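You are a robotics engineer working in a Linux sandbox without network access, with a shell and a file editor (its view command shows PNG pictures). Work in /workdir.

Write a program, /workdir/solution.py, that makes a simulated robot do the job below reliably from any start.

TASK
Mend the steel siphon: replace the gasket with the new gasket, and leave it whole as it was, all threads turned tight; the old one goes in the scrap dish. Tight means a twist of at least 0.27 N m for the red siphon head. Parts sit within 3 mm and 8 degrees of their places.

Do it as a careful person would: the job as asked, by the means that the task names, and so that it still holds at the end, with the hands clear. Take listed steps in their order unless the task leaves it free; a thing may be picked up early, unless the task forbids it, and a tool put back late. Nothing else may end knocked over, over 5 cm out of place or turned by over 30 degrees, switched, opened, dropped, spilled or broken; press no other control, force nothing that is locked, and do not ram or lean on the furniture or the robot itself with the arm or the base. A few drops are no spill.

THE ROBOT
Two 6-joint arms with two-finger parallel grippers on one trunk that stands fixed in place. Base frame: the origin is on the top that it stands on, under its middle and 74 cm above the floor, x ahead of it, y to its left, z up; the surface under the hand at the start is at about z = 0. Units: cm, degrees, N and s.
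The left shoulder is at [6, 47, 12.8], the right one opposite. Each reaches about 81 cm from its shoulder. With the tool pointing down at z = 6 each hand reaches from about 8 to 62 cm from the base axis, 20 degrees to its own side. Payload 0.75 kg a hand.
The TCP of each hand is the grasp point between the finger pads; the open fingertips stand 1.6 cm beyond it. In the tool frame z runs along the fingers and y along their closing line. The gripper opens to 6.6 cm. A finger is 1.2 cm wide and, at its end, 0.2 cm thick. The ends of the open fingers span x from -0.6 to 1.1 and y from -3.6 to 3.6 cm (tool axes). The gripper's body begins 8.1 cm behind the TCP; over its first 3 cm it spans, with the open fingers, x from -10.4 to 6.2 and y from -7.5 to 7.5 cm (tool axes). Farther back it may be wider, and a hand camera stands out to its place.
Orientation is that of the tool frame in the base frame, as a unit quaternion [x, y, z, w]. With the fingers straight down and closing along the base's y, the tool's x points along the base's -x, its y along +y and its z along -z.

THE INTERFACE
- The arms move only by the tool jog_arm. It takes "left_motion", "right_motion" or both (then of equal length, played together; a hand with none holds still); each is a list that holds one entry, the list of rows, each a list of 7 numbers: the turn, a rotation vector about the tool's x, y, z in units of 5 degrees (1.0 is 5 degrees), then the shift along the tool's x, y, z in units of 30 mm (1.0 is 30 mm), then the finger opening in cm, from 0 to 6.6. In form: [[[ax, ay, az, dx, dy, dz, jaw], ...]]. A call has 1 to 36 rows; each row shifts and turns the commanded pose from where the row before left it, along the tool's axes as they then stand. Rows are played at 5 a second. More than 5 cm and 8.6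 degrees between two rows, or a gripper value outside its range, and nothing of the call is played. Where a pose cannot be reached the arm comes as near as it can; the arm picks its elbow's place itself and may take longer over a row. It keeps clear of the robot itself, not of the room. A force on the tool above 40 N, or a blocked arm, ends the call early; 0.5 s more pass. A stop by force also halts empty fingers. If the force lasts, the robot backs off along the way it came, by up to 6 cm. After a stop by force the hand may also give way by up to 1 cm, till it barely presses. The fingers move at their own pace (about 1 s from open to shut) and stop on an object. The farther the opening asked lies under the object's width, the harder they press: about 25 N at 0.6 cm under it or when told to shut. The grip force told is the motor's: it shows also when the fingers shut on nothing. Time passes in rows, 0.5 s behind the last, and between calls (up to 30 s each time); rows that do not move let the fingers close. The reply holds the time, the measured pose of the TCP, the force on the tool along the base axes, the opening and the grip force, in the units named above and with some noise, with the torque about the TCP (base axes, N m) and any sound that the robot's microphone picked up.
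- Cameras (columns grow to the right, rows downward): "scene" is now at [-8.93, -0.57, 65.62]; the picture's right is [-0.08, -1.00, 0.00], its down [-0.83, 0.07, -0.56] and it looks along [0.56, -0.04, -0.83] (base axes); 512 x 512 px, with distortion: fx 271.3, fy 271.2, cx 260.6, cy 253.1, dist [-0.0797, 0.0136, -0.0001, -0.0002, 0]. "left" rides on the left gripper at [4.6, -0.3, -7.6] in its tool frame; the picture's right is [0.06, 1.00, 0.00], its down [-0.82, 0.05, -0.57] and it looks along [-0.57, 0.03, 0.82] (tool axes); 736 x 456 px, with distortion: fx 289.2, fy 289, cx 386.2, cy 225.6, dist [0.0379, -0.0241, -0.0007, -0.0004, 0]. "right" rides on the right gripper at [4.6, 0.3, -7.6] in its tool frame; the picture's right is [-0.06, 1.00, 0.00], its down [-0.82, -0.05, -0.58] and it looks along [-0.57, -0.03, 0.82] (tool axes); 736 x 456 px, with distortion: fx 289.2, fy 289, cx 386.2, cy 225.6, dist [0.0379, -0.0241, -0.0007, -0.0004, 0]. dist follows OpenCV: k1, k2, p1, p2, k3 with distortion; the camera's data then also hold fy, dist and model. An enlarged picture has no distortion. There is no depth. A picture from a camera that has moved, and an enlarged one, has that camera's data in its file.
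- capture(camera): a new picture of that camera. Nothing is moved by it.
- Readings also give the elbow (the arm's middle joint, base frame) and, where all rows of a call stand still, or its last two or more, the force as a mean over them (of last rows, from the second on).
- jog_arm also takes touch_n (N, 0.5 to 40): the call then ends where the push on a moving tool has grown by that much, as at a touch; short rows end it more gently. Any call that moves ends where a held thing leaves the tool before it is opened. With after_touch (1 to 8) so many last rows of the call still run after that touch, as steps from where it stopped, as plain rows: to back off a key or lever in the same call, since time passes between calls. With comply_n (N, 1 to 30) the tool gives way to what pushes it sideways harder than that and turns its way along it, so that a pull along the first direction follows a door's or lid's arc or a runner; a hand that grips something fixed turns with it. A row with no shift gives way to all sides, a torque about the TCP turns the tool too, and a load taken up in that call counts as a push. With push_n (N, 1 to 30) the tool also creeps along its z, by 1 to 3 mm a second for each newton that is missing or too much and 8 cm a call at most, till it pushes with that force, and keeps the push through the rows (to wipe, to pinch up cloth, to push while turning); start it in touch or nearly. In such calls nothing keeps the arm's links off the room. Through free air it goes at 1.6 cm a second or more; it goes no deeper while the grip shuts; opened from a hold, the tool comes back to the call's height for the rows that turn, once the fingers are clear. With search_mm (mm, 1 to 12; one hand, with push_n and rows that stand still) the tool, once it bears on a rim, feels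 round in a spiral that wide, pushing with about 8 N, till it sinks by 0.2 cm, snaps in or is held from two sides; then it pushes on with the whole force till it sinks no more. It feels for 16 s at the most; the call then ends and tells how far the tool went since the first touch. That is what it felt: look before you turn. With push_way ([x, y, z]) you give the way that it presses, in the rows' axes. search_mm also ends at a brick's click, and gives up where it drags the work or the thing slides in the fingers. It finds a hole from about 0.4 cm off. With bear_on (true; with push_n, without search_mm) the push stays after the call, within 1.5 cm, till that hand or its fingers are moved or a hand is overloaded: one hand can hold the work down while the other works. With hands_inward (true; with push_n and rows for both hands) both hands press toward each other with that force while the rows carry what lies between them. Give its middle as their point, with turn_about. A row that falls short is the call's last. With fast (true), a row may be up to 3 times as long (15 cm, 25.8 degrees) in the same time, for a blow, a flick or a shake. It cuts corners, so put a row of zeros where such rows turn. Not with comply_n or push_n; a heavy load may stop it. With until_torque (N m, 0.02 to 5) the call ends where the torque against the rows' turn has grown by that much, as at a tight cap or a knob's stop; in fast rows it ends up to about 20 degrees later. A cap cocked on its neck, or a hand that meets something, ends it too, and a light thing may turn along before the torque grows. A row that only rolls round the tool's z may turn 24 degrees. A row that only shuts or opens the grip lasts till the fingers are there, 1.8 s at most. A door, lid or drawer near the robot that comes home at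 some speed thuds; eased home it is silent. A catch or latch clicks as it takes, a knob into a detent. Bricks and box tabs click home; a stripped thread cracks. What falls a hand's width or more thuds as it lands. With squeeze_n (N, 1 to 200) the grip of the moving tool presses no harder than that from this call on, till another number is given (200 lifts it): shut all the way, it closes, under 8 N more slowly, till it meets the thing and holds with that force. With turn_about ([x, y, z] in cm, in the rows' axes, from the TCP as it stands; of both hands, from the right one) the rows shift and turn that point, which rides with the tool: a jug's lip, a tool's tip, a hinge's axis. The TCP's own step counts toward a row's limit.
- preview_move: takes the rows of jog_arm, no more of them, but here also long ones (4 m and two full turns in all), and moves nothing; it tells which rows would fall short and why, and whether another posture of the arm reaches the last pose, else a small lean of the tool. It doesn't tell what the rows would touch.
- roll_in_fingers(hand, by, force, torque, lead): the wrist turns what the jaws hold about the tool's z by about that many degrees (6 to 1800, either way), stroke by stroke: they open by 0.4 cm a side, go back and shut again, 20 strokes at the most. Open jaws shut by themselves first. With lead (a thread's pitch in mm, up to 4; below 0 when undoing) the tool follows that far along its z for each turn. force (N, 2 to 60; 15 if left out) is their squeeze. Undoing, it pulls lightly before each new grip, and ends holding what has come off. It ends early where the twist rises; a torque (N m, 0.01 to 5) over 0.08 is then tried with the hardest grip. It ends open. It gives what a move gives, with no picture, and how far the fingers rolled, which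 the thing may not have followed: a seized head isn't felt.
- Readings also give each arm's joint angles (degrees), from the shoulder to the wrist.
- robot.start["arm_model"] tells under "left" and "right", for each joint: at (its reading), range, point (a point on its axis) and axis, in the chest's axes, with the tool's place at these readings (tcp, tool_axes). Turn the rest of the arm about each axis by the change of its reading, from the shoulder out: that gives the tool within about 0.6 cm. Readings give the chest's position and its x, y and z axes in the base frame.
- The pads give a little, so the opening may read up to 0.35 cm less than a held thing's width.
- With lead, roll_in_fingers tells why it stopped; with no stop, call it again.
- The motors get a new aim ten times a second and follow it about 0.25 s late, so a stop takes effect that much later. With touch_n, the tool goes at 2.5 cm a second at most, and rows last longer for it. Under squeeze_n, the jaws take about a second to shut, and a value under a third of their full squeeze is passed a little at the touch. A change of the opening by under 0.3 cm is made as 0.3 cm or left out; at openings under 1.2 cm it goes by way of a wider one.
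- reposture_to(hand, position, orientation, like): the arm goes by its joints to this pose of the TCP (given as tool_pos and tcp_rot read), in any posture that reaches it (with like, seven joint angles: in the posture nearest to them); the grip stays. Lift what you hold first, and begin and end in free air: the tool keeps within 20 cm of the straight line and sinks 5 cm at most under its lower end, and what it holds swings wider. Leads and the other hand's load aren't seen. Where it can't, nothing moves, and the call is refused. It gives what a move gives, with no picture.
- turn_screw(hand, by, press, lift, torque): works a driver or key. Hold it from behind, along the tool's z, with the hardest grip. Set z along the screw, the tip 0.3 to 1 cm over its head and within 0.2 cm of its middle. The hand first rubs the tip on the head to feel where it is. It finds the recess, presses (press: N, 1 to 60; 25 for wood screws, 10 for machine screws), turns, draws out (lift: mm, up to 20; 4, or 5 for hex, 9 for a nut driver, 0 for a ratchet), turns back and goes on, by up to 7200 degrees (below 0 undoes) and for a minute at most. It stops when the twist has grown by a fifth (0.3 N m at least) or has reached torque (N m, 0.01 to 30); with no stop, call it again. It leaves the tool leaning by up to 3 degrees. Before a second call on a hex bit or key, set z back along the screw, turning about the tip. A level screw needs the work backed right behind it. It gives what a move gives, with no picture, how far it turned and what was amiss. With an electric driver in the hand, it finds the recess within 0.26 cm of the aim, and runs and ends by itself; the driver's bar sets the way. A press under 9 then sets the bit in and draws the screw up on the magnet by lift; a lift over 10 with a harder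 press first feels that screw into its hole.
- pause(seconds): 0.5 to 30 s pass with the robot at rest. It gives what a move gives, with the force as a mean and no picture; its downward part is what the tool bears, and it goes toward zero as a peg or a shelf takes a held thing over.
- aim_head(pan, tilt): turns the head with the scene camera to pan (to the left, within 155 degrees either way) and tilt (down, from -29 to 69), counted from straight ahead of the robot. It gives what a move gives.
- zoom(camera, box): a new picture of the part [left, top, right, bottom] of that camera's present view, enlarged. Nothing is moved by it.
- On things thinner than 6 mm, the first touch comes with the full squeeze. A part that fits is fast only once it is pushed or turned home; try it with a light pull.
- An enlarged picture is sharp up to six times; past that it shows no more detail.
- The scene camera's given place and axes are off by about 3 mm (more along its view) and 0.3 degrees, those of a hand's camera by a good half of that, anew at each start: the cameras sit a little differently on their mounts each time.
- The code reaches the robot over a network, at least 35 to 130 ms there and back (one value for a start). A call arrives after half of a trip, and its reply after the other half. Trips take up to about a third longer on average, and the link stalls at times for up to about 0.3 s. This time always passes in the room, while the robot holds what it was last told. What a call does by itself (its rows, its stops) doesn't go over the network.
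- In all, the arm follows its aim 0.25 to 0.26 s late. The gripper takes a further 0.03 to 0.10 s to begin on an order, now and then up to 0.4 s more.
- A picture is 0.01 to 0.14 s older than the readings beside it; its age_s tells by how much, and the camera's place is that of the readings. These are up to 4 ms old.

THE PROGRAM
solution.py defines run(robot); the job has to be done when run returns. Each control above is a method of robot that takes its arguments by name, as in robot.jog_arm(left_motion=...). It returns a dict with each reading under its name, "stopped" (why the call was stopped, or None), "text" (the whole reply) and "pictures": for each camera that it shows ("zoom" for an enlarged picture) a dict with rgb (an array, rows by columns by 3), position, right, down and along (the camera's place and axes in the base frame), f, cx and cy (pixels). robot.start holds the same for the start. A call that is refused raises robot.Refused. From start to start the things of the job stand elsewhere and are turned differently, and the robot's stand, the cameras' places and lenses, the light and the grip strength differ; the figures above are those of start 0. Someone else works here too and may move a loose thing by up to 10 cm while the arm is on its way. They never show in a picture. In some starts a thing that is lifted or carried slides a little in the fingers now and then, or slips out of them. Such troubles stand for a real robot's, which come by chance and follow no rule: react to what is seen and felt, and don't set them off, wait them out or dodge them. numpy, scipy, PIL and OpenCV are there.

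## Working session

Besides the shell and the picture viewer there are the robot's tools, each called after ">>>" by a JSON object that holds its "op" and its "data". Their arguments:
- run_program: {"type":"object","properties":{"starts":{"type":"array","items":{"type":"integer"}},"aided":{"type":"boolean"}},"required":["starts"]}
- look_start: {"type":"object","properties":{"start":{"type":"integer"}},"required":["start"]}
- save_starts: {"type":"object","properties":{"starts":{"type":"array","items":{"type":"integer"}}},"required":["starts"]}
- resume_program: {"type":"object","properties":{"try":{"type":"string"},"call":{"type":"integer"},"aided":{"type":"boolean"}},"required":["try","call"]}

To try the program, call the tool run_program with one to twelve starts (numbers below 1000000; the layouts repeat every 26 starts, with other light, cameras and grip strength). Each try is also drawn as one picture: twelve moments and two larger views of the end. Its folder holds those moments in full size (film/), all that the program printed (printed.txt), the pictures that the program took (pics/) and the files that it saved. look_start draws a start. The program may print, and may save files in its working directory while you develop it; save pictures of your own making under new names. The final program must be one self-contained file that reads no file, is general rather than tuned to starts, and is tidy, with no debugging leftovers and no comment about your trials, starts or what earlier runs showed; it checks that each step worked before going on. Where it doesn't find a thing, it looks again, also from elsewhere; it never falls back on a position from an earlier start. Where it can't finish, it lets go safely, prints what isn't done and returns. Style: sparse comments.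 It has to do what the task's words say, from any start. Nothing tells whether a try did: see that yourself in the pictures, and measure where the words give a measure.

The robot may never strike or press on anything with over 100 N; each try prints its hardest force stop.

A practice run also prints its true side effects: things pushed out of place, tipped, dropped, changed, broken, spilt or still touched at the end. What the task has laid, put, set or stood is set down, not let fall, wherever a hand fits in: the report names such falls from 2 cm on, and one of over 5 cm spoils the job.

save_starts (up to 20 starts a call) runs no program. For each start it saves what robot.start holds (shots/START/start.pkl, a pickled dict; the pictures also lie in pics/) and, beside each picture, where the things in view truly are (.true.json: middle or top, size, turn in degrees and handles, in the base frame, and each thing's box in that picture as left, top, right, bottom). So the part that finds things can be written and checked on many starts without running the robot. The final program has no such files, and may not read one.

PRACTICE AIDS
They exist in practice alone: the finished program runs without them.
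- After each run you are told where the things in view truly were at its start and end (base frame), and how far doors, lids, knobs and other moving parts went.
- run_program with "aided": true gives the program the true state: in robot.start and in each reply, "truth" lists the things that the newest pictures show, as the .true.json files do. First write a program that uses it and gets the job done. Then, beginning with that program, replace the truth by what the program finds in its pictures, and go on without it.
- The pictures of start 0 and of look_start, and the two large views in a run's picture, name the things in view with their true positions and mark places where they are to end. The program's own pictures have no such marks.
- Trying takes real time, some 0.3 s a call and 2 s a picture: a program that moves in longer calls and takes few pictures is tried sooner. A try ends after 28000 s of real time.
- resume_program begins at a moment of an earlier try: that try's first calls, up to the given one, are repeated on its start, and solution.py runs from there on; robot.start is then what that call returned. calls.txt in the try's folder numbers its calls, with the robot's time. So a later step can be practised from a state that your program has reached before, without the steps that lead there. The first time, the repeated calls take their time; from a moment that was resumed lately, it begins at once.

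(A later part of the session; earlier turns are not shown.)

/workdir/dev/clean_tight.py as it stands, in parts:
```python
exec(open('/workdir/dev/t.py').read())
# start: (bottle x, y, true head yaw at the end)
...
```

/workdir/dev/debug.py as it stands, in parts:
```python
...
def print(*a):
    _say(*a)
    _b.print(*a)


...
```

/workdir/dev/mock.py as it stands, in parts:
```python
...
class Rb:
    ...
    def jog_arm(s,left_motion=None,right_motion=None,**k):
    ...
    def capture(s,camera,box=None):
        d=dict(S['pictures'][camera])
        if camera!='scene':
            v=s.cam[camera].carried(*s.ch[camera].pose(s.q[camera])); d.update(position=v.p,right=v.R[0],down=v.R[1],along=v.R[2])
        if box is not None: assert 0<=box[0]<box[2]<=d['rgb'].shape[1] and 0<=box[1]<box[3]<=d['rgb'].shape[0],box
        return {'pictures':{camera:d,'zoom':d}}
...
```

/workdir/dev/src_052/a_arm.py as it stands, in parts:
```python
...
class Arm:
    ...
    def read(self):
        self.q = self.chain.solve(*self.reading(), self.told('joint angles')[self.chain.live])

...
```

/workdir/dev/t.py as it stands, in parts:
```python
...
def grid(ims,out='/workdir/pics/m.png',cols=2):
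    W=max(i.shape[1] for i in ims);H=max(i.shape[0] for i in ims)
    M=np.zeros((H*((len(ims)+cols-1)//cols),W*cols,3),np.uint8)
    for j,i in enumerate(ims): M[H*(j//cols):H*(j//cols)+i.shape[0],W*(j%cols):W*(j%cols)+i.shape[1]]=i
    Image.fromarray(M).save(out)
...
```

View /workdir/pics/m.png

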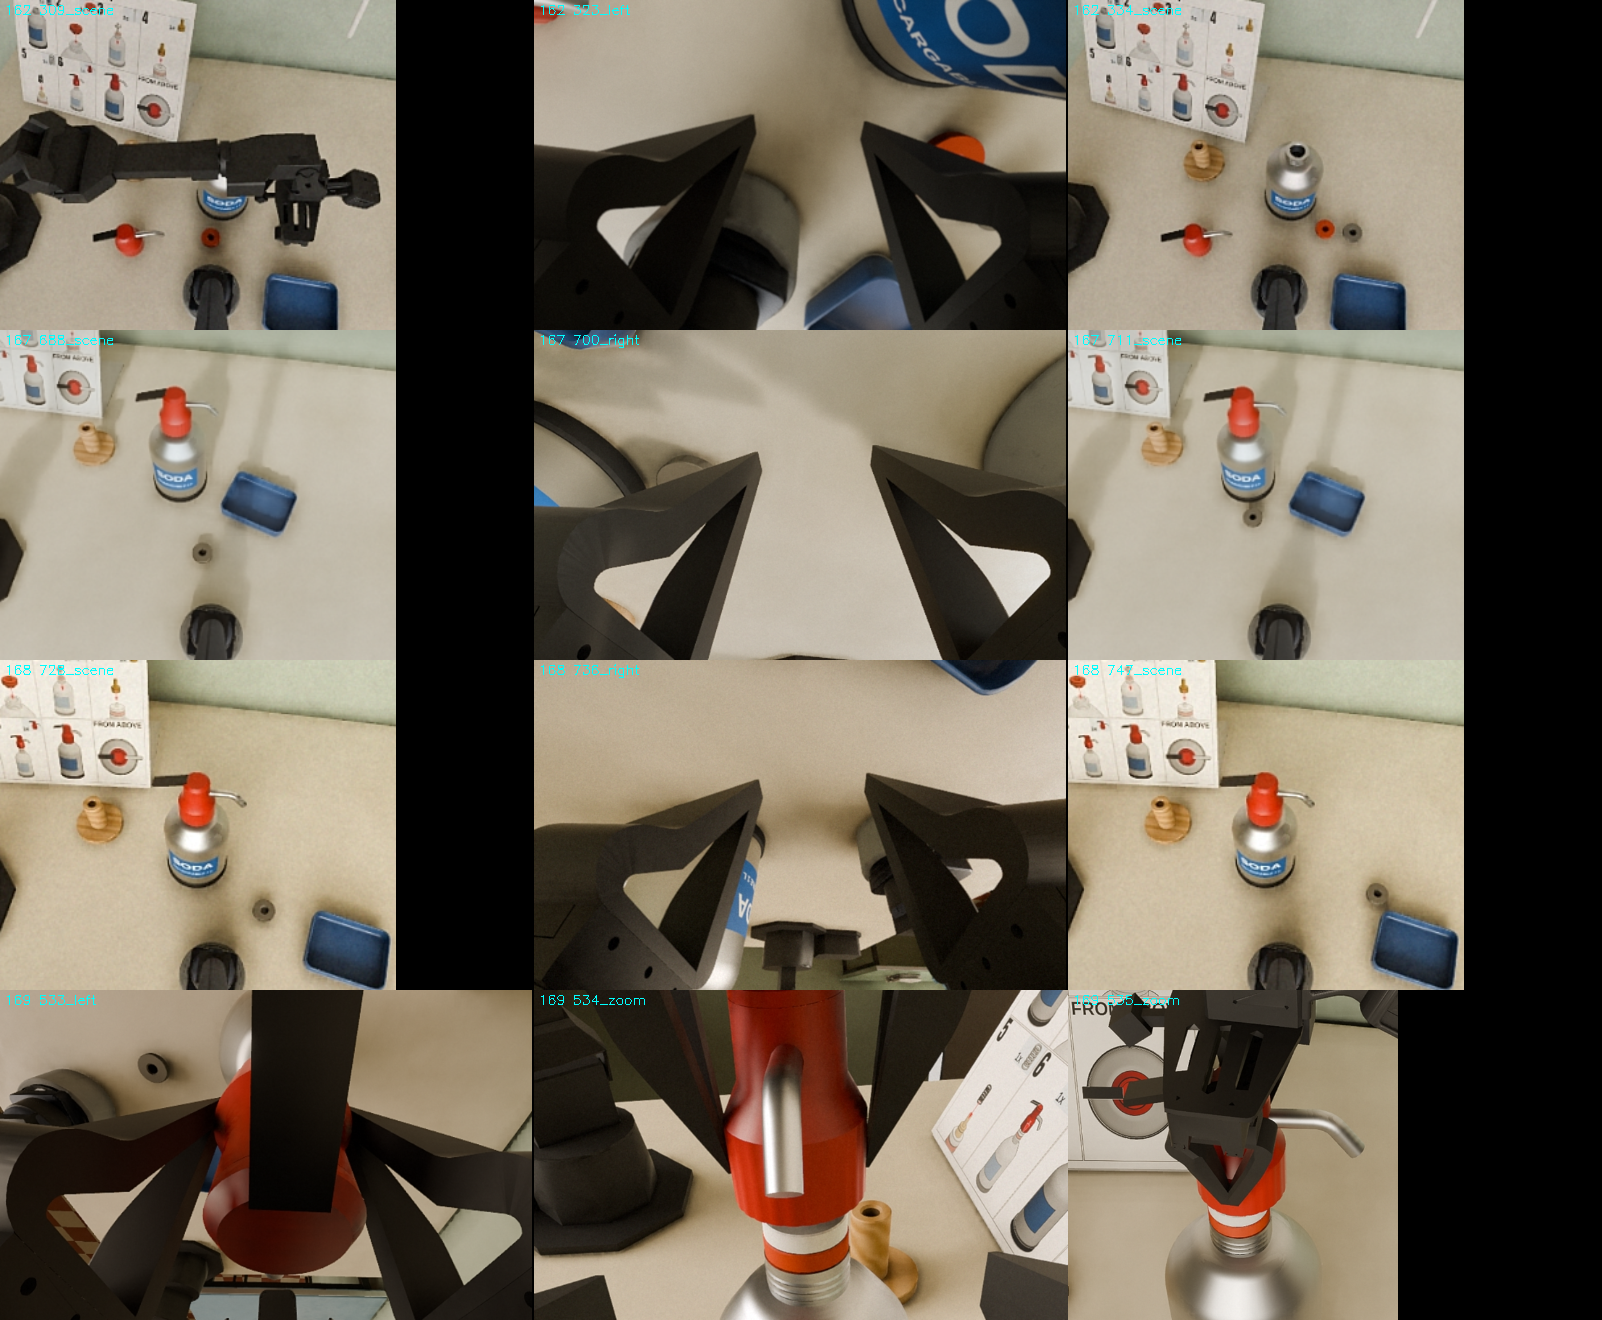

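```bash
cd /workdir; export OMP_NUM_THREADS=1; for f in runs/043_*/debug.txt runs/05[01]_*/debug.txt; do echo -n "$(echo $f | cut -d/ -f2 | cut -c1-3,10-): "; grep "gauge.*head\[.*dip\[" $f | sed -e 's/.*gauge\*\? \([0-9.]*\) .*/\1/' | tr '\n' ' '; echo -n " | "; done; echo; cat src/c_shapes.py | sed -n 1,100p
```

```text
043102: 0.92 0.92 0.79  | 043107: 0.94 0.9 0.8  | 043108: 0.91 0.87 0.8  | 043109: 0.87 0.88 0.78  | 043110: 0.82 0.81 0.75  | 043111: 0.8 0.84 0.78  | 043112: 0.8 0.78 0.71  | 043113: 0.85 0.84 0.85  | 043114: 0.78 0.74 0.81  | 043115: 0.81 0.8 0.82  | 043116: 0.88 0.83 0.72  | 043117: 0.85 0.85 0.78  | 050121: 0.88 0.88 0.79  | 050142: 0.85 0.87 0.8 0.83 0.82 0.77  | 050143: 0.87 0.87 0.79  | 050144: 0.84 0.82 0.76  | 050145: 0.87 0.87 0.78 0.87 0.9 0.76 0.88 0.9 0.73  | 050146: 0.86 0.88 0.74  | 050147: 0.91 0.88 0.78  | 050148: 0.78 0.82 0.76  | 050149: 0.84 0.84 0.83  | 050150: 0.91 0.86 0.75  | 050151: 0.78 0.81 0.83  | 050152: 0.79 0.8 0.75  | 051142: 0.79 0.77 0.81  | 051145: 0.87 0.85 0.8  | 051148: 0.84 0.8 0.81  | 051149: 0.84 0.82 0.79  | 051152: 0.79 0.8 0.84  | 051153: 0.86 0.82 0.77  | 051154: 0.89 0.86 0.76  | 051155: 0.84 0.87 0.76  | 051156: 0.81 0.81 0.77  | 051157:  | 051158: 0.81 0.78 0.76  | 051159: 0.9 0.82 0.75  | 


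def gasket_shape(stuff):
    return Lathe((0, 0, stuff), (1.08, 0, stuff), (1.25, 0.7, stuff), (1.85, 0.7, stuff), (1.85, 1.6, stuff),
                 (0.66, 1.6, 'hole'), (0.55, 1.45, 'hole'), (0.55, 0.1, 'hole'), (0, 0.1))


BOTTLE = [Lathe((0, 0, 'black'), (5.5, 0, 'black'), (5.5, 1.33, 'black'), (5.22, 1.5, 'steel'), (5.22, 12.3, 'steel'),
                (4.9, 13.6, 'steel'), (4.0, 14.8, 'steel'), (2.6, 16.0, 'steel'), (1.85, 16.6, 'steel'),
                (1.85, 18.5, 'steel'), (1.3, 18.5, 'black'), (1.3, 15, 'black'), (0, 15))]
HEAD = [Lathe((0, 0, 'vague'), (2.1, 0, 'red'), (2.6, 0, 'red'), (2.6, 3.0, 'red'), (1.8, 4.4, 'red'), (1.8, 7.0, 'red'),
              (1.4, 7.4, 'red'), (0, 7.4)),
        Hull('grey', ([1.17], [-0.7, 0.7], [7.0, 7.55]), ([5.94], [-0.7, 0.7], [5.9, 6.22])),
        Hull('steel', ([-1.7, -4.6], [-0.52, 0.52], [5.07, 5.43]), ([-1.7, -4.6], [-0.2, 0.2], [4.78, 5.72])),
        Hull('vague', ([-4.6], [-0.6, 0.6], [4.5, 5.9]), ([-5.8], [-0.6, 0.6], [5.6]), ([-7.1], [-0.6, 0.6], [3, 4.4]))]
TUBE = [Lathe((0, -15, 'white'), (0.5, -15, 'white'), (0.5, 0, 'white'), (1.8, 0, 'white'), (1.8, 0.9, 'white'),
              (1.02, 0.9, 'brass'), (1.02, 2.2, 'brass'), (0.75, 2.2, 'vague'), (0.8, 4.4, 'vague'), (0, 4.4))]
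STAND = [Lathe((0, 0, 'wood'), (4.45, 0, 'wood'), (4.45, 1.2, 'wood'), (1.5, 1.2, 'wood'), (1.5, 7.5, 'wood'), (0, 7.5))]
DISH = [Hull('blue', ([-6.5, 6.5], [-4.1, 4.1], [2.5]), ([-5.6, 5.6], [-5, 5], [2.5]),
             ([-6.25, 6.25], [-3.85, 3.85], [0]), ([-5.35, 5.35], [-4.75, 4.75], [0]), hollow=True)]
MAST = [Lathe((0, 0, 'vague'), (5.1, 0, 'vague'), (5.1, 5.5, 'vague'), (4.2, 6, 'vague'), (3.5, 10.5, 'vague'), (0, 10.5)),
        Hull('vague', ([-2.5, 2.3], [-2, 2], [9]), ([-18, -8], [-2.2, 2.2], [33])),
        Hull('vague', ([-30, -16], [-2.5, 2.5], [33]), ([-24, -11], [-2.5, 2.5], [60]))]
ARM_BASE = Lathe((0, 0, 'vague'), (11, 0, 'vague'), (11, 2.5, 'vague'), (6.5, 2.5, 'vague'), (6.5, 18, 'vague'), (0, 18))

# A finger in the tool's frame, with its pad at y = 0, and the blocks of the gripper's body.
FINGER_TIP = Hull('black', ([-0.18, 0.80], [0, 0.2], [1.67]), ([-0.80, 1.84], [0, 0.65], [-2]))
FINGER_ROOT = Hull('vague', ([-1.0, 2.05], [-0.1, 0.95], [-1.7]), ([-2, 4], [-0.1, 5], [-6]))
FINGER_BULK = Hull('vague', ([-0.35, 0.95], [-0.12, 0.4], [1.85]), ([-0.95, 2.1], [-0.12, 1.2], [-2]),
                   ([-2.8, 3.2], [-0.12, 3.2], [-5]), ([-3, 3], [-0.12, 4.2], [-7.4]))
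GRIPPER = [Hull('vague', ([-2.8, 2.8], [-7.5, 7.5], [-10.7, -8.1])), Hull('vague', ([0, 6.2], [-1.5, 1.5], [-9.6, -7.3])),
           Hull('vague', ([-11.3, -3], [-2.3, 2.3], [-14.6, -10.7])), Hull('vague', ([-3.3, 3.3], [-3.3, 3.3], [-23, -10.7]))]
LINK = Hull('vague', ([-3.2, 3.2], [-3.2, 3.2], [0, 32]))

RIM, SEAT, FLANGE, HEAD_TIGHT, HEAD_LOOSE = 18.5, 17.8, 19.4, 17.27, 18.17  # heights on the bottle
LABEL = 100  # degrees of the bottle's girth
DISH_FLOOR = 0.4
STANCES = (0, 101, -101, 180)  # degrees from upright at which the head can rest
PITCH, THREAD = 0.3, 1080  # cm a turn, and degrees from tight to free


def fingers(gap, shape):
    return [(shape, np.array([0, side * gap / 2, 0]), np.diag([1.0, side, 1.0])) for side in (-1, 1)]


def surface(bodies):
    """Points on the surfaces of some bodies."""
    return np.vstack([shape.surface() @ axes.T + p for shape, p, axes in bodies])


class Thing:
    """A thing with its pose on the table, on another thing or in a hand."""

    def __init__(self, name, shapes, patch=None, yaws=(0,), width=0.0):
        self.name, self.shapes, self.patch, self.yaws, self.width = name, shapes, patch, yaws, width
        self.on, self.p, self.R, self.squash = None, None, EYE, EYE
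        self.tip = 0  # degrees from upright at which it rests, and is carried
        self.round = len(yaws) == 1

    def frame(self, changes=()):
        """Its pose in the base frame, with `changes` made to it and to what carries it."""
        p, R = self.p, self.R
        if self in changes:
            p, R = p + changes[self][:3], turn(changes[self][3:]) @ R
        if self.on is None:
            return p, R
        origin, axes = self.on.frame(changes)
        return origin + axes @ p, axes @ R

    def adopt(self, change):
        self.p, self.R = self.p + change[:3], turn(change[3:]) @ self.R

    def bodies(self, changes=()):
        p, R = self.frame(changes)
        return [(shape, p, R @ self.squash) for shape in self.shapes]

    def put(self, on, p, yaw=0.0, tip=0):
        self.on, self.p, self.tip, self.squash = on, np.array(p, float), tip, EYE
        self.R = self.resting(yaw)

    def lay(self, p, yaw, tip):
        """Has the head rest on its side or its top, with its middle over p."""
        self.put(None, p, yaw, tip)
        self.p += UP * (4 if tip == 180 else 2.45) - 3.5 * self.R[:, 2]

    def resting(self, yaw):
        return turn(UP * yaw) @ turn([self.tip, 0, 0])

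    def play(self, distance):
        """How far its place and turn on the table may be off, in cm and degrees."""
        rocking = (0.2, 8, 8) if self.tip else (0, 0, 0)
        return distance, distance, *rocking, 0 if self.round else 15 * distance

    @property
    def at(self):
        return self.frame()[0]

    @property
    def yaw(self):
        return heading(self.frame()[1][:, 0])
```

>>> {"op": "run_program", "data": {"starts": [171,172,173,174,175,176,177,178,179,180,181,182]}}

```text
start 171: the program ran to its end; ended at 929 s after 667 calls; force stops 0; side effects: none; picture: runs/053_start171/film.png
truly, at the start (base frame, cm): new gasket middle [5.9, 31.3, 0.8], turned -154.0 degrees; red siphon head middle [25.6, 9.5, 21.1], turned -90.0 degrees; scrap dish top [14.3, -15.7, 0.4], turned -75.0 degrees; tube stand middle [30.6, 30.0, 3.8], turned -90.0 degrees; leaflet middle [50.7, 40.0, 13.3], turned -96.0 degrees; steel siphon bottle middle [25.6, 10.0, 9.3], turned -90.0 degrees
truly, at the end (base frame, cm): red siphon head middle [25.4, 9.7, 21.1], turned -93.0 degrees; gasket middle [14.7, -15.8, 1.2], turned 120.0 degrees; scrap dish top [14.3, -15.6, 0.4], turned -75.0 degrees; leaflet middle [50.7, 40.0, 13.3], turned -96.0 degrees; tube stand middle [30.6, 30.0, 3.8], turned -90.0 degrees
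The gasket is replaced, the head is tight and the old gasket is in the dish.

start 172: the program ran to its end; ended at 893 s after 625 calls; force stops 0; side effects: none; picture: runs/053_start172/film.png
truly, at the start (base frame, cm): new gasket middle [10.7, 16.9, 0.8], turned 90.0 degrees; red siphon head middle [25.6, 9.5, 21.1], turned -90.0 degrees; scrap dish top [14.5, -14.6, 0.4], turned -123.0 degrees; tube stand middle [30.6, 30.0, 3.8], turned -90.0 degrees; steel siphon bottle middle [25.6, 10.0, 9.3], turned -90.0 degrees; leaflet middle [51.7, 40.2, 13.3], turned -90.0 degrees
truly, at the end (base frame, cm): red siphon head middle [25.5, 9.9, 21.1], turned -86.0 degrees; gasket middle [14.5, -14.8, 1.2], turned -87.0 degrees; scrap dish top [14.6, -14.5, 0.4], turned -123.0 degrees; leaflet middle [51.7, 40.2, 13.3], turned -90.0 degrees; tube stand middle [30.6, 30.0, 3.8], turned -90.0 degrees
The gasket is replaced, the head is tight and the old gasket is in the dish.

start 173: the program ran to its end; ended at 1071 s after 743 calls; force stops 0; side effects: none; picture: runs/053_start173/film.png
truly, at the start (base frame, cm): new gasket middle [16.7, 20.1, 0.8], turned 47.0 degrees; red siphon head middle [20.6, 9.5, 21.1], turned -90.0 degrees; scrap dish top [21.8, -13.0, 0.4], turned -67.0 degrees; steel siphon bottle middle [20.6, 10.0, 9.3], turned -90.0 degrees; leaflet middle [44.0, 34.6, 13.3], turned -94.0 degrees; tube stand middle [25.6, 30.0, 3.8], turned -90.0 degrees
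truly, at the end (base frame, cm): red siphon head middle [21.5, 10.2, 21.1], turned -79.0 degrees; gasket middle [21.9, -13.0, 1.2], turned -153.0 degrees; scrap dish top [21.8, -13.0, 0.4], turned -67.0 degrees; leaflet middle [44.0, 34.6, 13.3], turned -94.0 degrees; tube stand middle [25.6, 30.0, 3.8], turned -90.0 degrees
While putting the head on: the head did not show as expected.
The gasket is replaced, the head is tight and the old gasket is in the dish.

start 174: the program ran to its end; ended at 1181 s after 789 calls; force stops 0; side effects: none; picture: runs/053_start174/film.png
truly, at the start (base frame, cm): new gasket middle [7.5, 27.5, 0.8], turned 150.0 degrees; red siphon head middle [20.6, -0.5, 21.1], turned -90.0 degrees; scrap dish top [23.1, -21.0, 0.4], turned -54.0 degrees; steel siphon bottle middle [20.6, 0.0, 9.3], turned -90.0 degrees; leaflet middle [41.8, 30.2, 13.3], turned -89.0 degrees; scrap dish middle [23.1, -21.0, 1.3], turned -54.0 degrees; tube stand middle [25.6, 20.0, 3.8], turned -90.0 degrees
truly, at the end (base frame, cm): red siphon head middle [20.5, -0.5, 21.1], turned -89.0 degrees; gasket middle [23.3, -20.6, 1.2], turned 164.0 degrees; scrap dish top [23.2, -20.9, 0.4], turned -54.0 degrees; leaflet middle [41.8, 30.2, 13.3], turned -89.0 degrees; tube stand middle [25.6, 20.0, 3.8], turned -90.0 degrees; scrap dish middle [23.2, -20.9, 1.3], turned -54.0 degrees
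While putting the head on: the right arm stopped: stopped in row 1 (left hand): the held thing left the tool; the commanded pose is now the measured one.
While putting the head on: the head slipped out of the left hand.
The gasket is replaced, the head is tight and the old gasket is in the dish.

start 175: the program ran to its end; ended at 1114 s after 761 calls; force stops 0; side effects: soda spring on the floor; picture: runs/053_start175/film.png
truly, at the start (base frame, cm): new gasket middle [21.7, 18.1, 0.8], turned -74.0 degrees; red siphon head middle [30.6, 4.5, 21.1], turned -90.0 degrees; scrap dish top [15.9, -10.8, 0.4], turned -81.0 degrees; tube stand middle [35.6, 25.0, 3.8], turned -90.0 degrees; steel siphon bottle middle [30.6, 5.0, 9.3], turned -90.0 degrees
truly, at the end (base frame, cm): brass valve middle [34.6, -12.7, 0.9], turned 168.0 degrees; red siphon head middle [29.5, 4.2, 21.1], turned -100.0 degrees; gasket middle [15.9, -10.9, 1.2], turned -135.0 degrees; scrap dish top [15.9, -10.8, 0.4], turned -81.0 degrees; leaflet middle [59.2, 43.4, 13.3], turned -92.0 degrees; tube stand middle [35.6, 25.0, 3.8], turned -90.0 degrees
While putting the head on: the head and the dip tube did not show as expected.
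The gasket is replaced, the head is tight and the old gasket is in the dish.

start 176: the program ran to its end; ended at 933 s after 690 calls; force stops 0; side effects: none; picture: runs/053_start176/film.png
truly, at the start (base frame, cm): new gasket middle [6.9, 22.4, 0.8], turned 87.0 degrees; red siphon head middle [20.6, 9.5, 21.1], turned -90.0 degrees; scrap dish top [21.2, -6.5, 0.4], turned -103.0 degrees; leaflet middle [45.3, 37.8, 13.3], turned -101.0 degrees; tube stand middle [25.6, 30.0, 3.8], turned -90.0 degrees; steel siphon bottle middle [20.6, 10.0, 9.3], turned -90.0 degrees
truly, at the end (base frame, cm): red siphon head middle [20.6, 9.5, 21.1], turned -89.0 degrees; gasket middle [21.0, -6.5, 1.2], turned 165.0 degrees; scrap dish top [21.2, -6.5, 0.4], turned -103.0 degrees; leaflet middle [45.3, 37.8, 13.3], turned -101.0 degrees; tube stand middle [25.6, 30.0, 3.8], turned -90.0 degrees
The gasket is replaced, the head is tight and the old gasket is in the dish.

start 177: the program ran to its end; ended at 982 s after 711 calls; force stops 0; side effects: none; picture: runs/053_start177/film.png
truly, at the start (base frame, cm): new gasket middle [20.4, 39.0, 0.8], turned -141.0 degrees; red siphon head middle [25.6, 4.5, 21.1], turned -90.0 degrees; scrap dish top [31.8, -18.0, 0.4], turned -72.0 degrees; tube stand middle [30.6, 25.0, 3.8], turned -90.0 degrees; steel siphon bottle middle [25.6, 5.0, 9.3], turned -90.0 degrees; leaflet middle [54.6, 40.4, 13.3], turned -92.0 degrees; scrap dish middle [31.8, -18.0, 1.3], turned -72.0 degrees
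truly, at the end (base frame, cm): red siphon head middle [25.4, 4.5, 21.1], turned -76.0 degrees; gasket middle [31.8, -18.0, 1.2], turned 99.0 degrees; scrap dish top [31.8, -18.0, 0.4], turned -72.0 degrees; leaflet middle [54.6, 40.4, 13.3], turned -92.0 degrees; tube stand middle [30.6, 25.0, 3.8], turned -90.0 degrees; scrap dish middle [31.8, -18.0, 1.3], turned -72.0 degrees
The gasket is replaced, the head is tight and the old gasket is in the dish.

start 178: the program ran to its end; ended at 1005 s after 708 calls; force stops 0; side effects: none; picture: runs/053_start178/film.png
truly, at the start (base frame, cm): new gasket middle [25.1, 16.3, 0.8], turned 109.0 degrees; red siphon head middle [25.6, 4.5, 21.1], turned -90.0 degrees; scrap dish top [23.4, -13.5, 0.4], turned -52.0 degrees; steel siphon bottle middle [25.6, 5.0, 9.3], turned -90.0 degrees; tube stand middle [30.6, 25.0, 3.8], turned -90.0 degrees; scrap dish middle [23.4, -13.5, 1.3], turned -52.0 degrees
truly, at the end (base frame, cm): red siphon head middle [25.6, 4.5, 21.1], turned -94.0 degrees; gasket middle [23.2, -13.4, 1.2], turned 150.0 degrees; scrap dish top [23.4, -13.5, 0.4], turned -52.0 degrees; leaflet middle [50.5, 45.3, 13.3], turned -95.0 degrees; tube stand middle [30.6, 25.0, 3.8], turned -90.0 degrees
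The gasket is replaced, the head is tight and the old gasket is in the dish.

start 179: the program ran to its end; ended at 924 s after 681 calls; force stops 0; side effects: none; picture: runs/053_start179/film.png
truly, at the start (base frame, cm): new gasket middle [-0.1, 28.3, 0.8], turned 123.0 degrees; red siphon head middle [20.6, 9.5, 21.1], turned -90.0 degrees; scrap dish top [22.0, -7.9, 0.4], turned -107.0 degrees; leaflet middle [45.9, 39.2, 13.3], turned -82.0 degrees; tube stand middle [25.6, 30.0, 3.8], turned -90.0 degrees; steel siphon bottle middle [20.6, 10.0, 9.3], turned -90.0 degrees
truly, at the end (base frame, cm): red siphon head middle [20.4, 9.9, 21.1], turned -83.0 degrees; gasket middle [21.9, -8.0, 1.2], turned -61.0 degrees; scrap dish top [22.0, -7.9, 0.4], turned -107.0 degrees; leaflet middle [45.9, 39.2, 13.3], turned -82.0 degrees; tube stand middle [25.6, 30.0, 3.8], turned -90.0 degrees
The gasket is replaced, the head is tight and the old gasket is in the dish.

start 180: the program ran to its end; ended at 950 s after 686 calls; force stops 0; side effects: none; picture: runs/053_start180/film.png
truly, at the start (base frame, cm): new gasket middle [14.5, 28.5, 0.8], turned 126.0 degrees; red siphon head middle [20.6, 9.5, 21.1], turned -90.0 degrees; scrap dish top [25.5, -19.9, 0.4], turned -86.0 degrees; leaflet middle [45.0, 38.0, 13.3], turned -99.0 degrees; tube stand middle [25.6, 30.0, 3.8], turned -90.0 degrees; steel siphon bottle middle [20.6, 10.0, 9.3], turned -90.0 degrees; scrap dish middle [25.5, -19.9, 1.3], turned -86.0 degrees
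truly, at the end (base frame, cm): red siphon head middle [20.4, 9.6, 21.1], turned -90.0 degrees; gasket middle [25.5, -20.0, 1.2], turned -179.0 degrees; scrap dish top [25.6, -19.8, 0.4], turned -86.0 degrees; leaflet middle [45.0, 38.0, 13.3], turned -99.0 degrees; tube stand middle [25.6, 30.0, 3.8], turned -90.0 degrees; scrap dish middle [25.6, -19.8, 1.3], turned -86.0 degrees
The gasket is replaced, the head is tight and the old gasket is in the dish.

start 181: the program ran to its end; ended at 955 s after 688 calls; force stops 0; side effects: none; picture: runs/053_start181/film.png
truly, at the start (base frame, cm): new gasket middle [7.8, 17.0, 0.8], turned -41.0 degrees; red siphon head middle [20.6, 9.5, 21.1], turned -90.0 degrees; scrap dish top [12.0, -19.0, 0.4], turned -104.0 degrees; leaflet middle [46.5, 34.9, 13.3], turned -98.0 degrees; tube stand middle [25.6, 30.0, 3.8], turned -90.0 degrees; steel siphon bottle middle [20.6, 10.0, 9.3], turned -90.0 degrees
truly, at the end (base frame, cm): red siphon head middle [20.6, 9.7, 21.1], turned -86.0 degrees; gasket middle [11.8, -19.3, 1.2], turned -163.0 degrees; scrap dish top [12.0, -19.0, 0.4], turned -104.0 degrees; leaflet middle [46.5, 34.9, 13.3], turned -98.0 degrees; tube stand middle [25.6, 30.0, 3.8], turned -90.0 degrees
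The gasket is replaced, the head is tight and the old gasket is in the dish.

start 182: the program ran to its end; ended at 867 s after 637 calls; force stops 0; side effects: none; picture: runs/053_start182/film.png
truly, at the start (base frame, cm): new gasket middle [18.1, 18.8, 0.8], turned 129.0 degrees; red siphon head middle [25.6, 4.5, 21.1], turned -90.0 degrees; scrap dish top [19.2, -22.6, 0.4], turned -63.0 degrees; steel siphon bottle middle [25.6, 5.0, 9.3], turned -90.0 degrees; tube stand middle [30.6, 25.0, 3.8], turned -90.0 degrees; scrap dish middle [19.2, -22.6, 1.3], turned -63.0 degrees
truly, at the end (base frame, cm): red siphon head middle [26.0, 5.1, 21.1], turned -83.0 degrees; gasket middle [19.1, -22.9, 1.2], turned 141.0 degrees; scrap dish top [19.2, -22.5, 0.4], turned -63.0 degrees; leaflet middle [52.9, 38.8, 13.3], turned -93.0 degrees; tube stand middle [30.6, 25.0, 3.8], turned -90.0 degrees; scrap dish middle [19.2, -22.5, 1.3], turned -63.0 degrees
The gasket is replaced, the head is tight and the old gasket is in the dish.
```

View /workdir/runs/053_start175/film.png

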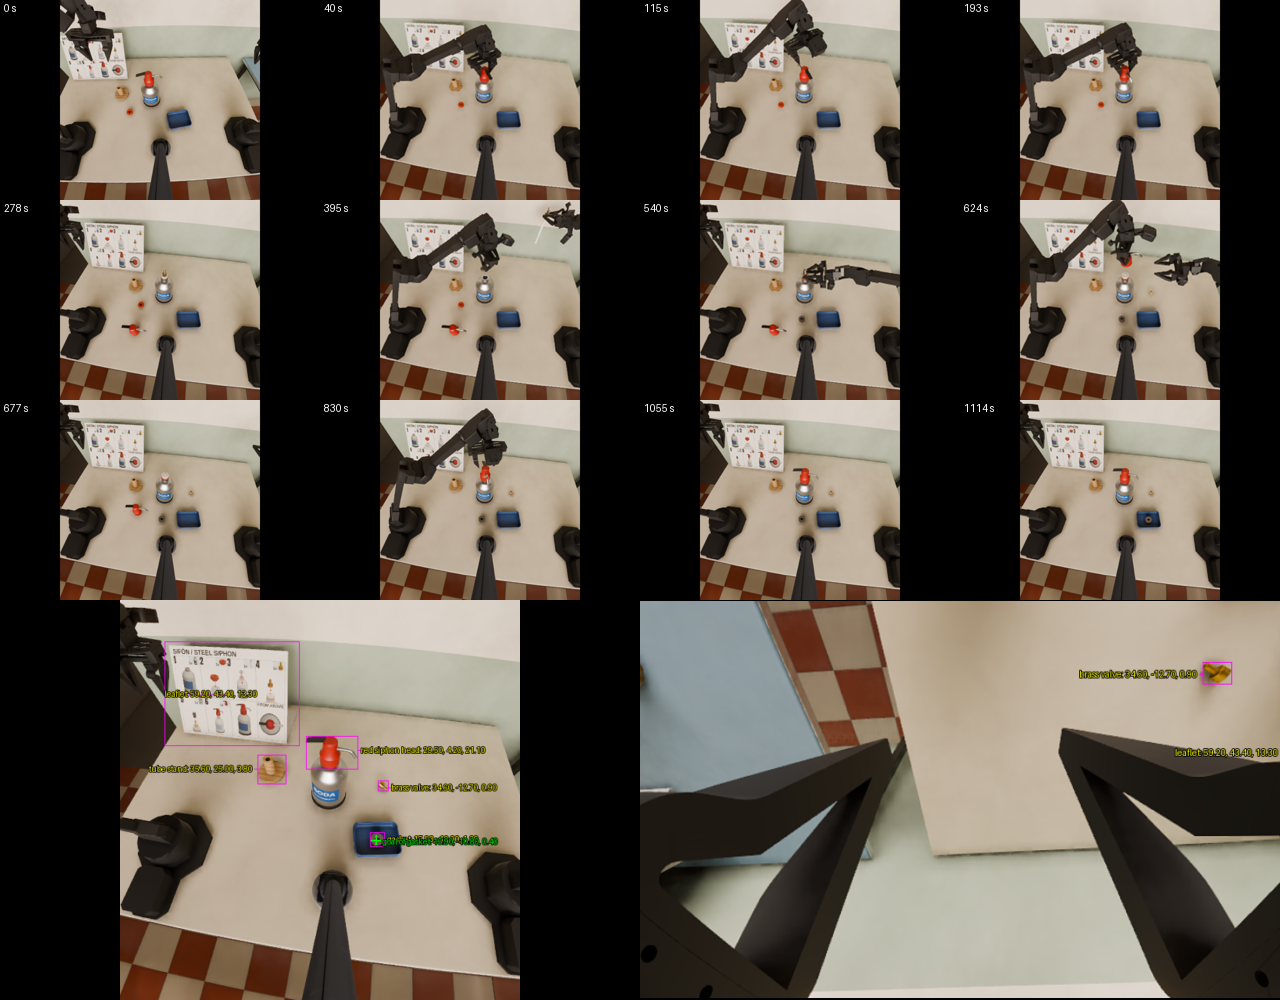

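```bash
cd /workdir; export OMP_NUM_THREADS=1; cat > dev/picmap.py <<'EOF'
import glob,sys
def picmap(name):
    calls=[l.split() for l in open(f'/workdir/runs/{name}/calls.txt')]
    pc=[(int(c[0]),float(c[1])) for c in calls if c[3] in('capture','zoom')]
    fs=sorted(glob.glob(f'/workdir/runs/{name}/pics/*.png'))[3:]
    return [(c,t,f) for (c,t),f in zip(pc,fs)]
if __name__=='__main__':
    a,b=map(int,sys.argv[2:4])
    print(' '.join(f"{c}@{t:.0f}:{f.split('/')[-1][:-4]}" for c,t,f in picmap(sys.argv[1]) if a<=c<=b))
EOF
python3 dev/picmap.py 053_start175 180 600; grep reposture runs/053_start175/calls.txt | tr '\n' ';'
```

```text
180@258:208_left 181@258:209_zoom 196@278:226_scene 197@280:227_scene 205@295:236_right 211@301:242_right 220@314:252_right 221@314:253_zoom 223@319:255_scene 224@320:256_zoom 233@331:265_left 239@336:272_left 275@393:310_zoom 277@395:313_scene 282@404:318_left 283@404:319_zoom 295@416:332_scene 304@435:341_left 310@440:348_left 324@463:363_left 325@463:364_zoom 331@470:370_left 332@470:371_zoom 349@490:389_left 364@505:404_left 365@505:405_zoom 369@513:409_scene 370@514:410_zoom 376@521:416_right 377@522:417_zoom 383@527:423_right 384@527:424_zoom 400@547:441_right 404@553:445_scene 405@555:446_zoom 406@555:447_scene 413@567:454_left 418@571:459_left 436@595:478_left 437@595:479_zoom 438@595:480_zoom 449@638:492_scene 453@646:496_left 454@646:497_zoom 475@676:519_scene 476@677:520_zoom 477@677:521_scene 486@690:530_left 491@694:535_left 509@718:554_left 510@718:555_zoom 511@719:556_zoom 517@749:562_left 518@749:563_zoom 519@749:564_zoom 525@782:571_left 526@782:572_zoom 527@782:573_zoom 552@830:599_scene 560@843:607_left 567@848:614_left 568@849:615_zoom 589@882:637_left 590@882:638_zoom
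1 0.8 s reposture_to;3 1.9 s reposture_to;202 289.8 s reposture_to;440 624.6 s reposture_to;442 626.8 s reposture_to;445 632.8 s reposture_to;472 674.3 s reposture_to;548 824.1 s reposture_to;
```

```bash
cd /workdir; export OMP_NUM_THREADS=1; cat > /tmp/m.py <<'EOF'
exec(open('/workdir/dev/t.py').read())
F=['242_right','252_right','416_right','423_right','441_right','446_zoom','447_scene','479_zoom','480_zoom']
ims=[]
for f in F:
    im=np.array(Image.open(f'/workdir/runs/053_start175/pics/{f}.png').convert('RGB'))
    if 'scene' in f: im=im[130:380,110:410]
    h=340; im=cv2.resize(im,(int(im.shape[1]*h/im.shape[0]),h)); cv2.putText(im,f,(4,14),0,0.45,(0,255,255),1); ims.append(im)
grid(ims,cols=3)
EOF
python3 /tmp/m.py; sed -n 383,406p runs/053_start175/calls.txt | tr '\n' ';'
```

```text
383 527.2 s capture;384 527.4 s zoom;385 529.4 s jog_arm;386 530.5 s jog_arm;387 532.3 s jog_arm;388 536.5 s jog_arm;389 537.3 s jog_arm;390 538.1 s jog_arm;391 538.9 s jog_arm;392 539.7 s jog_arm;393 540.4 s jog_arm;394 541.2 s jog_arm;395 542.0 s jog_arm;396 542.8 s jog_arm;397 543.6 s jog_arm;398 545.0 s jog_arm;399 546.5 s jog_arm;400 546.6 s capture;401 549.1 s jog_arm;402 552.5 s jog_arm;403 553.3 s jog_arm;404 553.4 s capture;405 554.7 s zoom;406 555.0 s capture;
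```

View /workdir/pics/m.png

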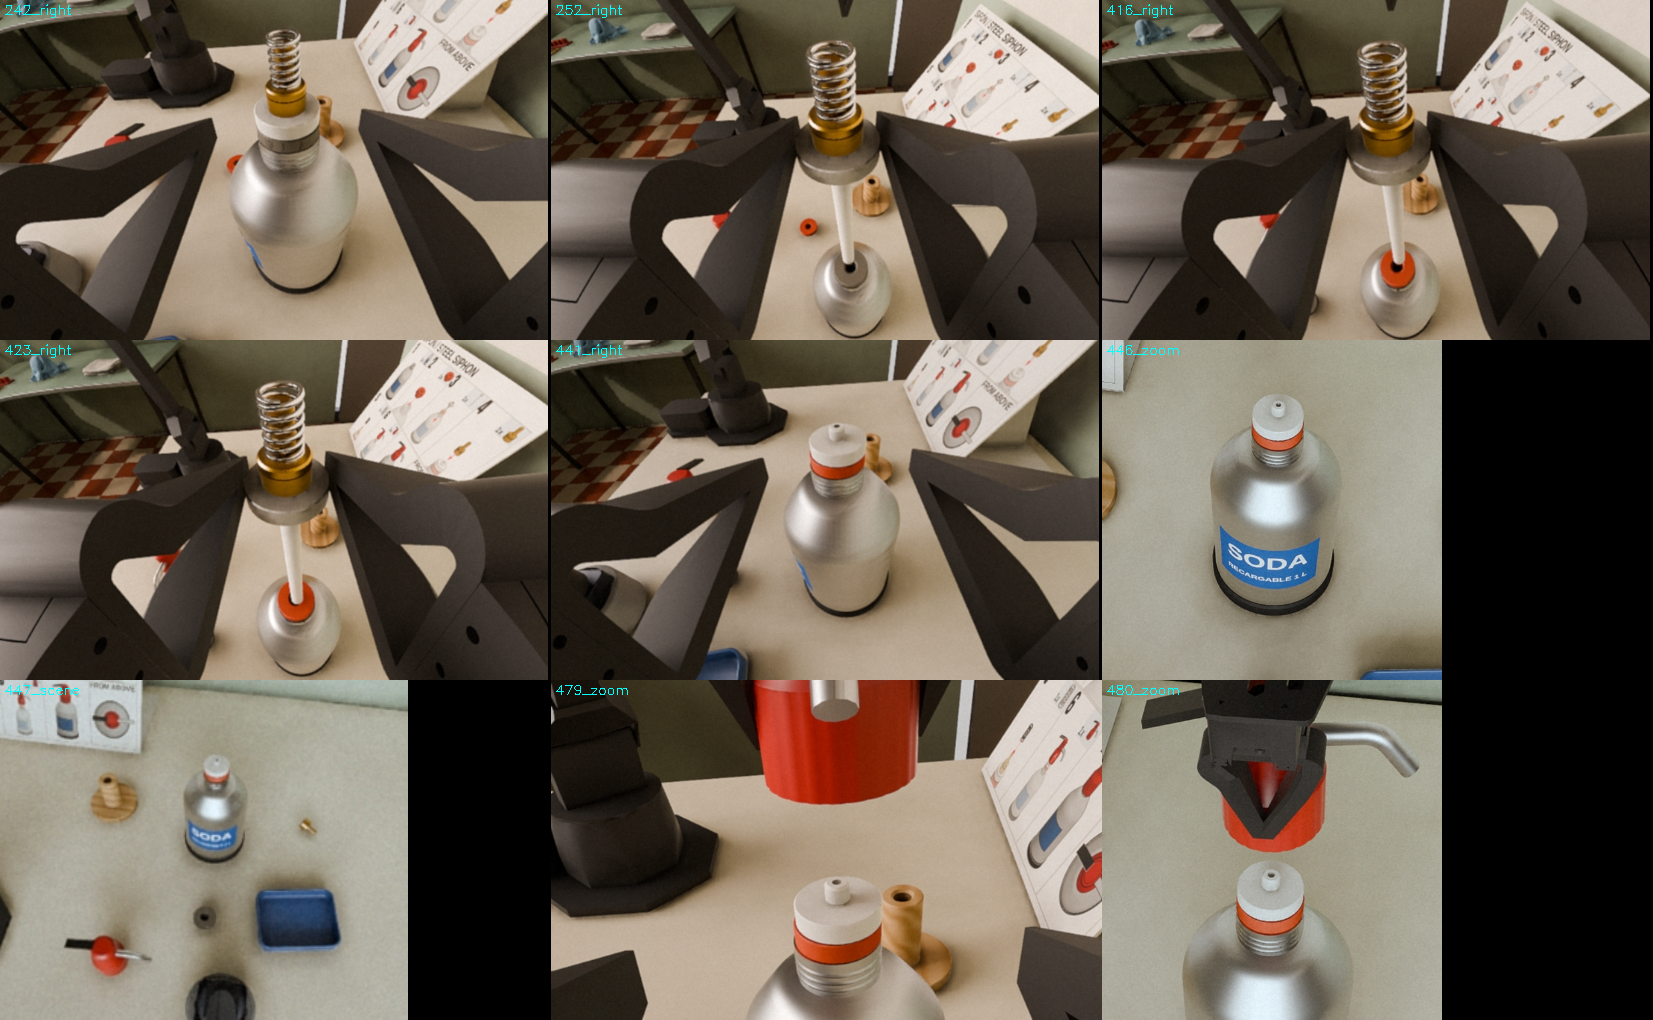

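```bash
cd /workdir; ls runs/053_start175/film; python3 - <<'EOF'
from PIL import Image
import glob
fs=sorted(glob.glob('/workdir/runs/053_start175/film/*'))
im=Image.open(fs[6]); print(fs[6],im.size)
w,h=im.size
im.crop((int(w*.4),int(h*.22),int(w*.85),int(h*.62))).resize((1100,980),Image.LANCZOS).save('/workdir/pics/m.png')
EOF
cat runs/053_start175/pics/441_right.json | head -c 600; echo; cat runs/053_start175/pics/423_right.json | head -c 600; echo; cat dev/debug.py
```

```text
00_0s.png
01_40s.png
02_115s.png
03_193s.png
04_278s.png
05_395s.png
06_540s.png
07_624s.png
08_677s.png
09_830s.png
10_1055s.png
11_1114s.png
/workdir/runs/053_start175/film/06_540s.png (640, 400)
{"position": [30.55, -7.33, 28.02], "right": [0.9919, -0.0015, -0.1271], "down": [-0.0834, -0.7621, -0.6421], "along": [-0.0959, 0.6474, -0.756], "f": 289.2, "cx": 386.2, "cy": 225.6, "fy": 289.0, "dist": [0.0379, -0.0241, -0.0007, -0.0004, 0], "model": "radial", "age_s": 0.083}
{"position": [30.73, -1.74, 41.82], "right": [0.9907, -0.017, -0.1351], "down": [-0.0976, -0.7805, -0.6174], "along": [-0.0948, 0.6249, -0.7749], "f": 289.2, "cx": 386.2, "cy": 225.6, "fy": 289.0, "dist": [0.0379, -0.0241, -0.0007, -0.0004, 0], "model": "radial", "age_s": 0.099}


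import time as _time, builtins as _b
_out = open('debug.txt', 'w')
_say = lambda *a, **k: _b.print(*a, **k, file=_out, flush=True)


def print(*a):
    _say(*a)
    _b.print(*a)


np.set_printoptions(precision=2, suppress=True, linewidth=250)
_N = lambda w: len(w.link.robot.log)
_gauge, _plan, _shut, _turn = World.gauge, World.plan, Job.shut, Job.turn_head
_match = World.match
_last = {}
_f = lambda c: '[' + ' '.join(f'{x:.2f}'.replace('0.', '.', int(abs(x) < 0.995)) if abs(x) > 0.005 else '0' for x in c) + ']'


def _m(self, *a):
    r = _match(self, *a)
    _last['n'] = _last.get('n', 0) + 1
    if r[1] > _last.get('r', (0, -1))[1]:
        _last['r'] = r
    return r


def _g(self, views, sought, *a, **k):
    ok = 'FAIL'
    _last.clear()
    try:
        _gauge(self, views, sought, *a, **k)
        ok = ''
    finally:
        ch, ag = _last['r']
        nm = lambda o: getattr(o, 'name', getattr(o, 'side', 'scene')).split()[0]
        _say(_N(self), 'gauge' + '*' * (_last['n'] > 1) + ok, round(float(ag), 2), *[nm(o) + _f(c) for o, c in ch.items() if o in sought or o in self.arms or o is self.bottle])
        ims = []
        for v in views:
            placed = v.arm.placed(v) if v.arm else v.shifted(ch[v])
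            bodies = [b for t in self.known() for b in t.bodies()] + [b for arm in self.arms if arm is not v.arm for b in arm.bodies(arm.q + arm.offsets, arm.gap)]
            im = np.ascontiguousarray(v.rgb).copy()
            for u in Outline(placed, bodies).uv:
                cv2.circle(im, (int(round(u[0] * 16)), int(round(u[1] * 16))), 14, (0, 255, 0), -1, shift=4)
            ims.append(cv2.resize(im, None, fx=456 / im.shape[0], fy=456 / im.shape[0]))
        cv2.imwrite(f'g{_N(self):04d}{ok}.jpg', np.hstack(ims)[..., ::-1])


def _p(self, arm, poses, *a, **k):
    t = _time.process_time()
    try:
        q = _plan(self, arm, poses, *a, **k)
    except Miss:
        _say(_N(self), 'noplan', arm.side, poses[0][0])
        raise
    if len(poses) > 1:
        _say(_N(self), 'plan', arm.side, arm.chain.pose(q)[0], q.round(), 'tilt', round(np.degrees(np.arccos(-arm.chain.pose(q)[1][2, 2] * .999999))), f'{_time.process_time() - t:.1f}s')
    return q


def _s(arm, thing, *a):
    e = arm.at - arm.goal[0]
    _shut(arm, thing, *a)
    _say(len(arm.link.robot.log), 'shut', thing.name, arm.gap, arm.told('gripper_force'), 'err', _f(e), _f(arm.at - arm.goal[0]))


def _t(self, d):
    _turn(self, d)
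    a = self.left
    if abs(d) > 66 or d > 0:
        _say(_N(self), 'turn', round(d), 'undone', round(self.undone), 'M', a.told('moment')[2], 'err', _f(a.at - a.goal[0]), a.gap)
    else:
        _say(f'{self.undone:.0f}:{a.twist():.2f}', end=' ')


_label, _steps = World.label_heading, Job.steps


def _l(self):
    h = _label(self)
    _say(f'label {h:.0f}', end=' ')
    return h


def _st(self):
    def wrapped(name, f):
        def g():
            _say(_N(self), 'STEP', name, round(self.link.state['clock']), _time.strftime('%H:%M:%S'))
            f()
        return name, g
    return [wrapped(*s) for s in _steps(self)]


_gh = Job.gauge_head


def _h(self, way):
    r = _gh(self, way)
    _say(f'undone {self.undone:.0f}', end=' ')
    return r


Job.gauge_head = _h
_wig = Arm.wiggle


def _w(self, d):
    _wig(self, d)
    _say(f'w[{self.told("ft_force")[2]:.0f} {self.lag():.2f}]', end=' ')


Arm.wiggle = _w
World.label_heading, Job.steps = _l, _st


World.match, World.gauge, World.plan, Job.shut, Job.turn_head = _m, _g, _p, staticmethod(_s), _t
_grip = Arm.grip


def _gr(self, jaw, squeeze=200):
    _grip(self, jaw, squeeze)
    if squeeze < 100:
        _say(f'g[{self.gap:.2f} z{self.at[2]:.2f}]', end=' ')


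Arm.grip = _gr
_ne = World.neck_empty


def _n(self):
    r = _ne(self)
    _say(_N(self), 'neck empty', r)
    return r


World.neck_empty = _n
_stir, _sh = Arm.stir, Job.sink_head


def _sti(self, r):
    a = self.lag()
    _stir(self, r)
    _say(f'stir[{r} z{self.goal[0][2]:.1f} {a:.2f}>{self.lag():.2f}]', end=' ')


def _sinkh(self, yaw):
    try:
        _sh(self, yaw)
    finally:
        _say('sunk', self.head.at - self.bottle.p, self.left.told('ft_force'))


Arm.stir, Job.sink_head = _sti, _sinkh
```

View /workdir/pics/m.png

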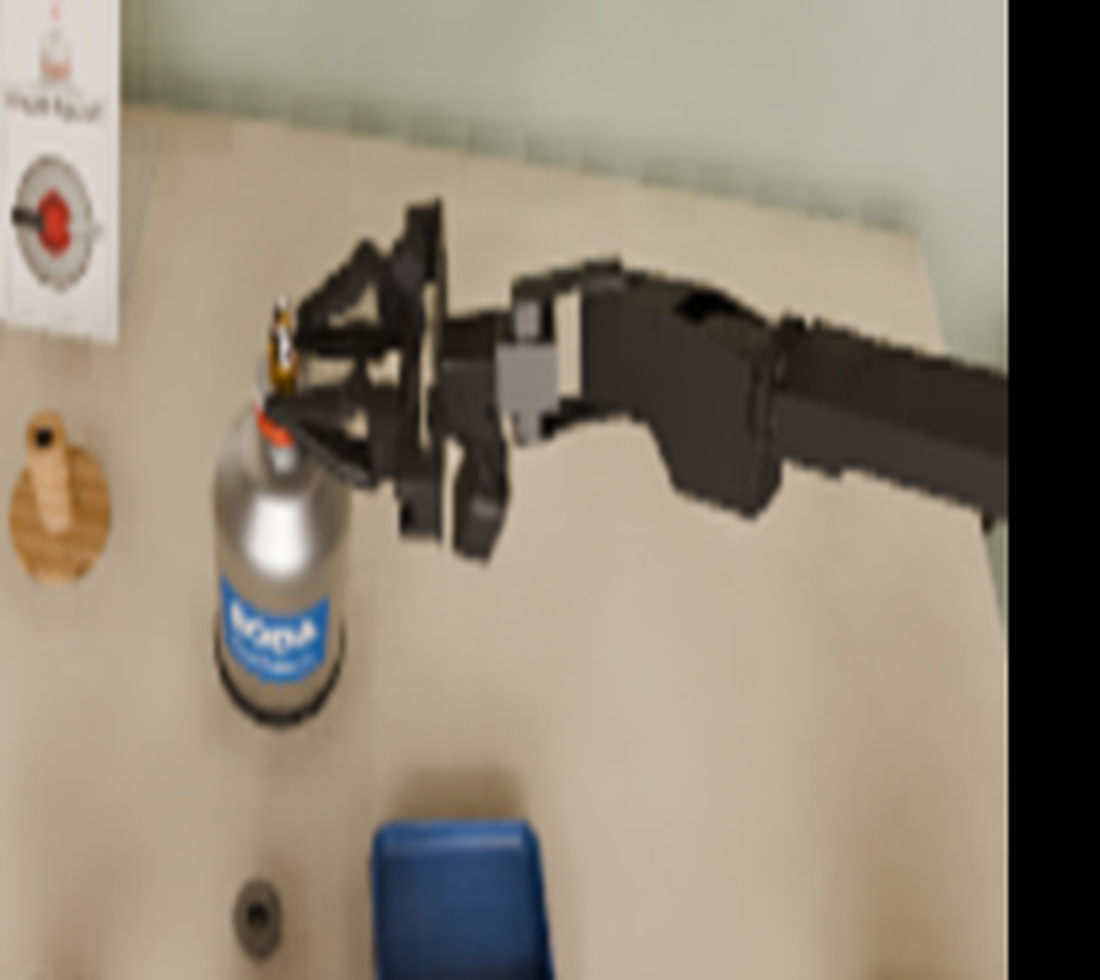

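```bash
cd /workdir; cat > solution.py <<'EOF'
def run(robot):
    def say(tag, r):
        print(tag, *[r.get('right_' + k) for k in ('tool_pos', 'tcp_rot', 'ft_force', 'moment', 'finger_gap', 'gripper_force')])
    say('start', robot.start)
    def look():
        robot.capture(camera='right')
        robot.zoom(camera='scene', box=[215, 130, 335, 250])
    look()
    r = robot.jog_arm(right_motion=[[[0, 0, 0, 0, 0, 0, 6.6]] * 2], squeeze_n=200)
    say('opened', r)
    print(r['text'][:900])
    look()
    r = robot.jog_arm(right_motion=[[[0, 0, 0, 0, 0, -0.4, 6.6]] * 5])
    say('back', r)
    look()
EOF
```

```text
(no output)
```

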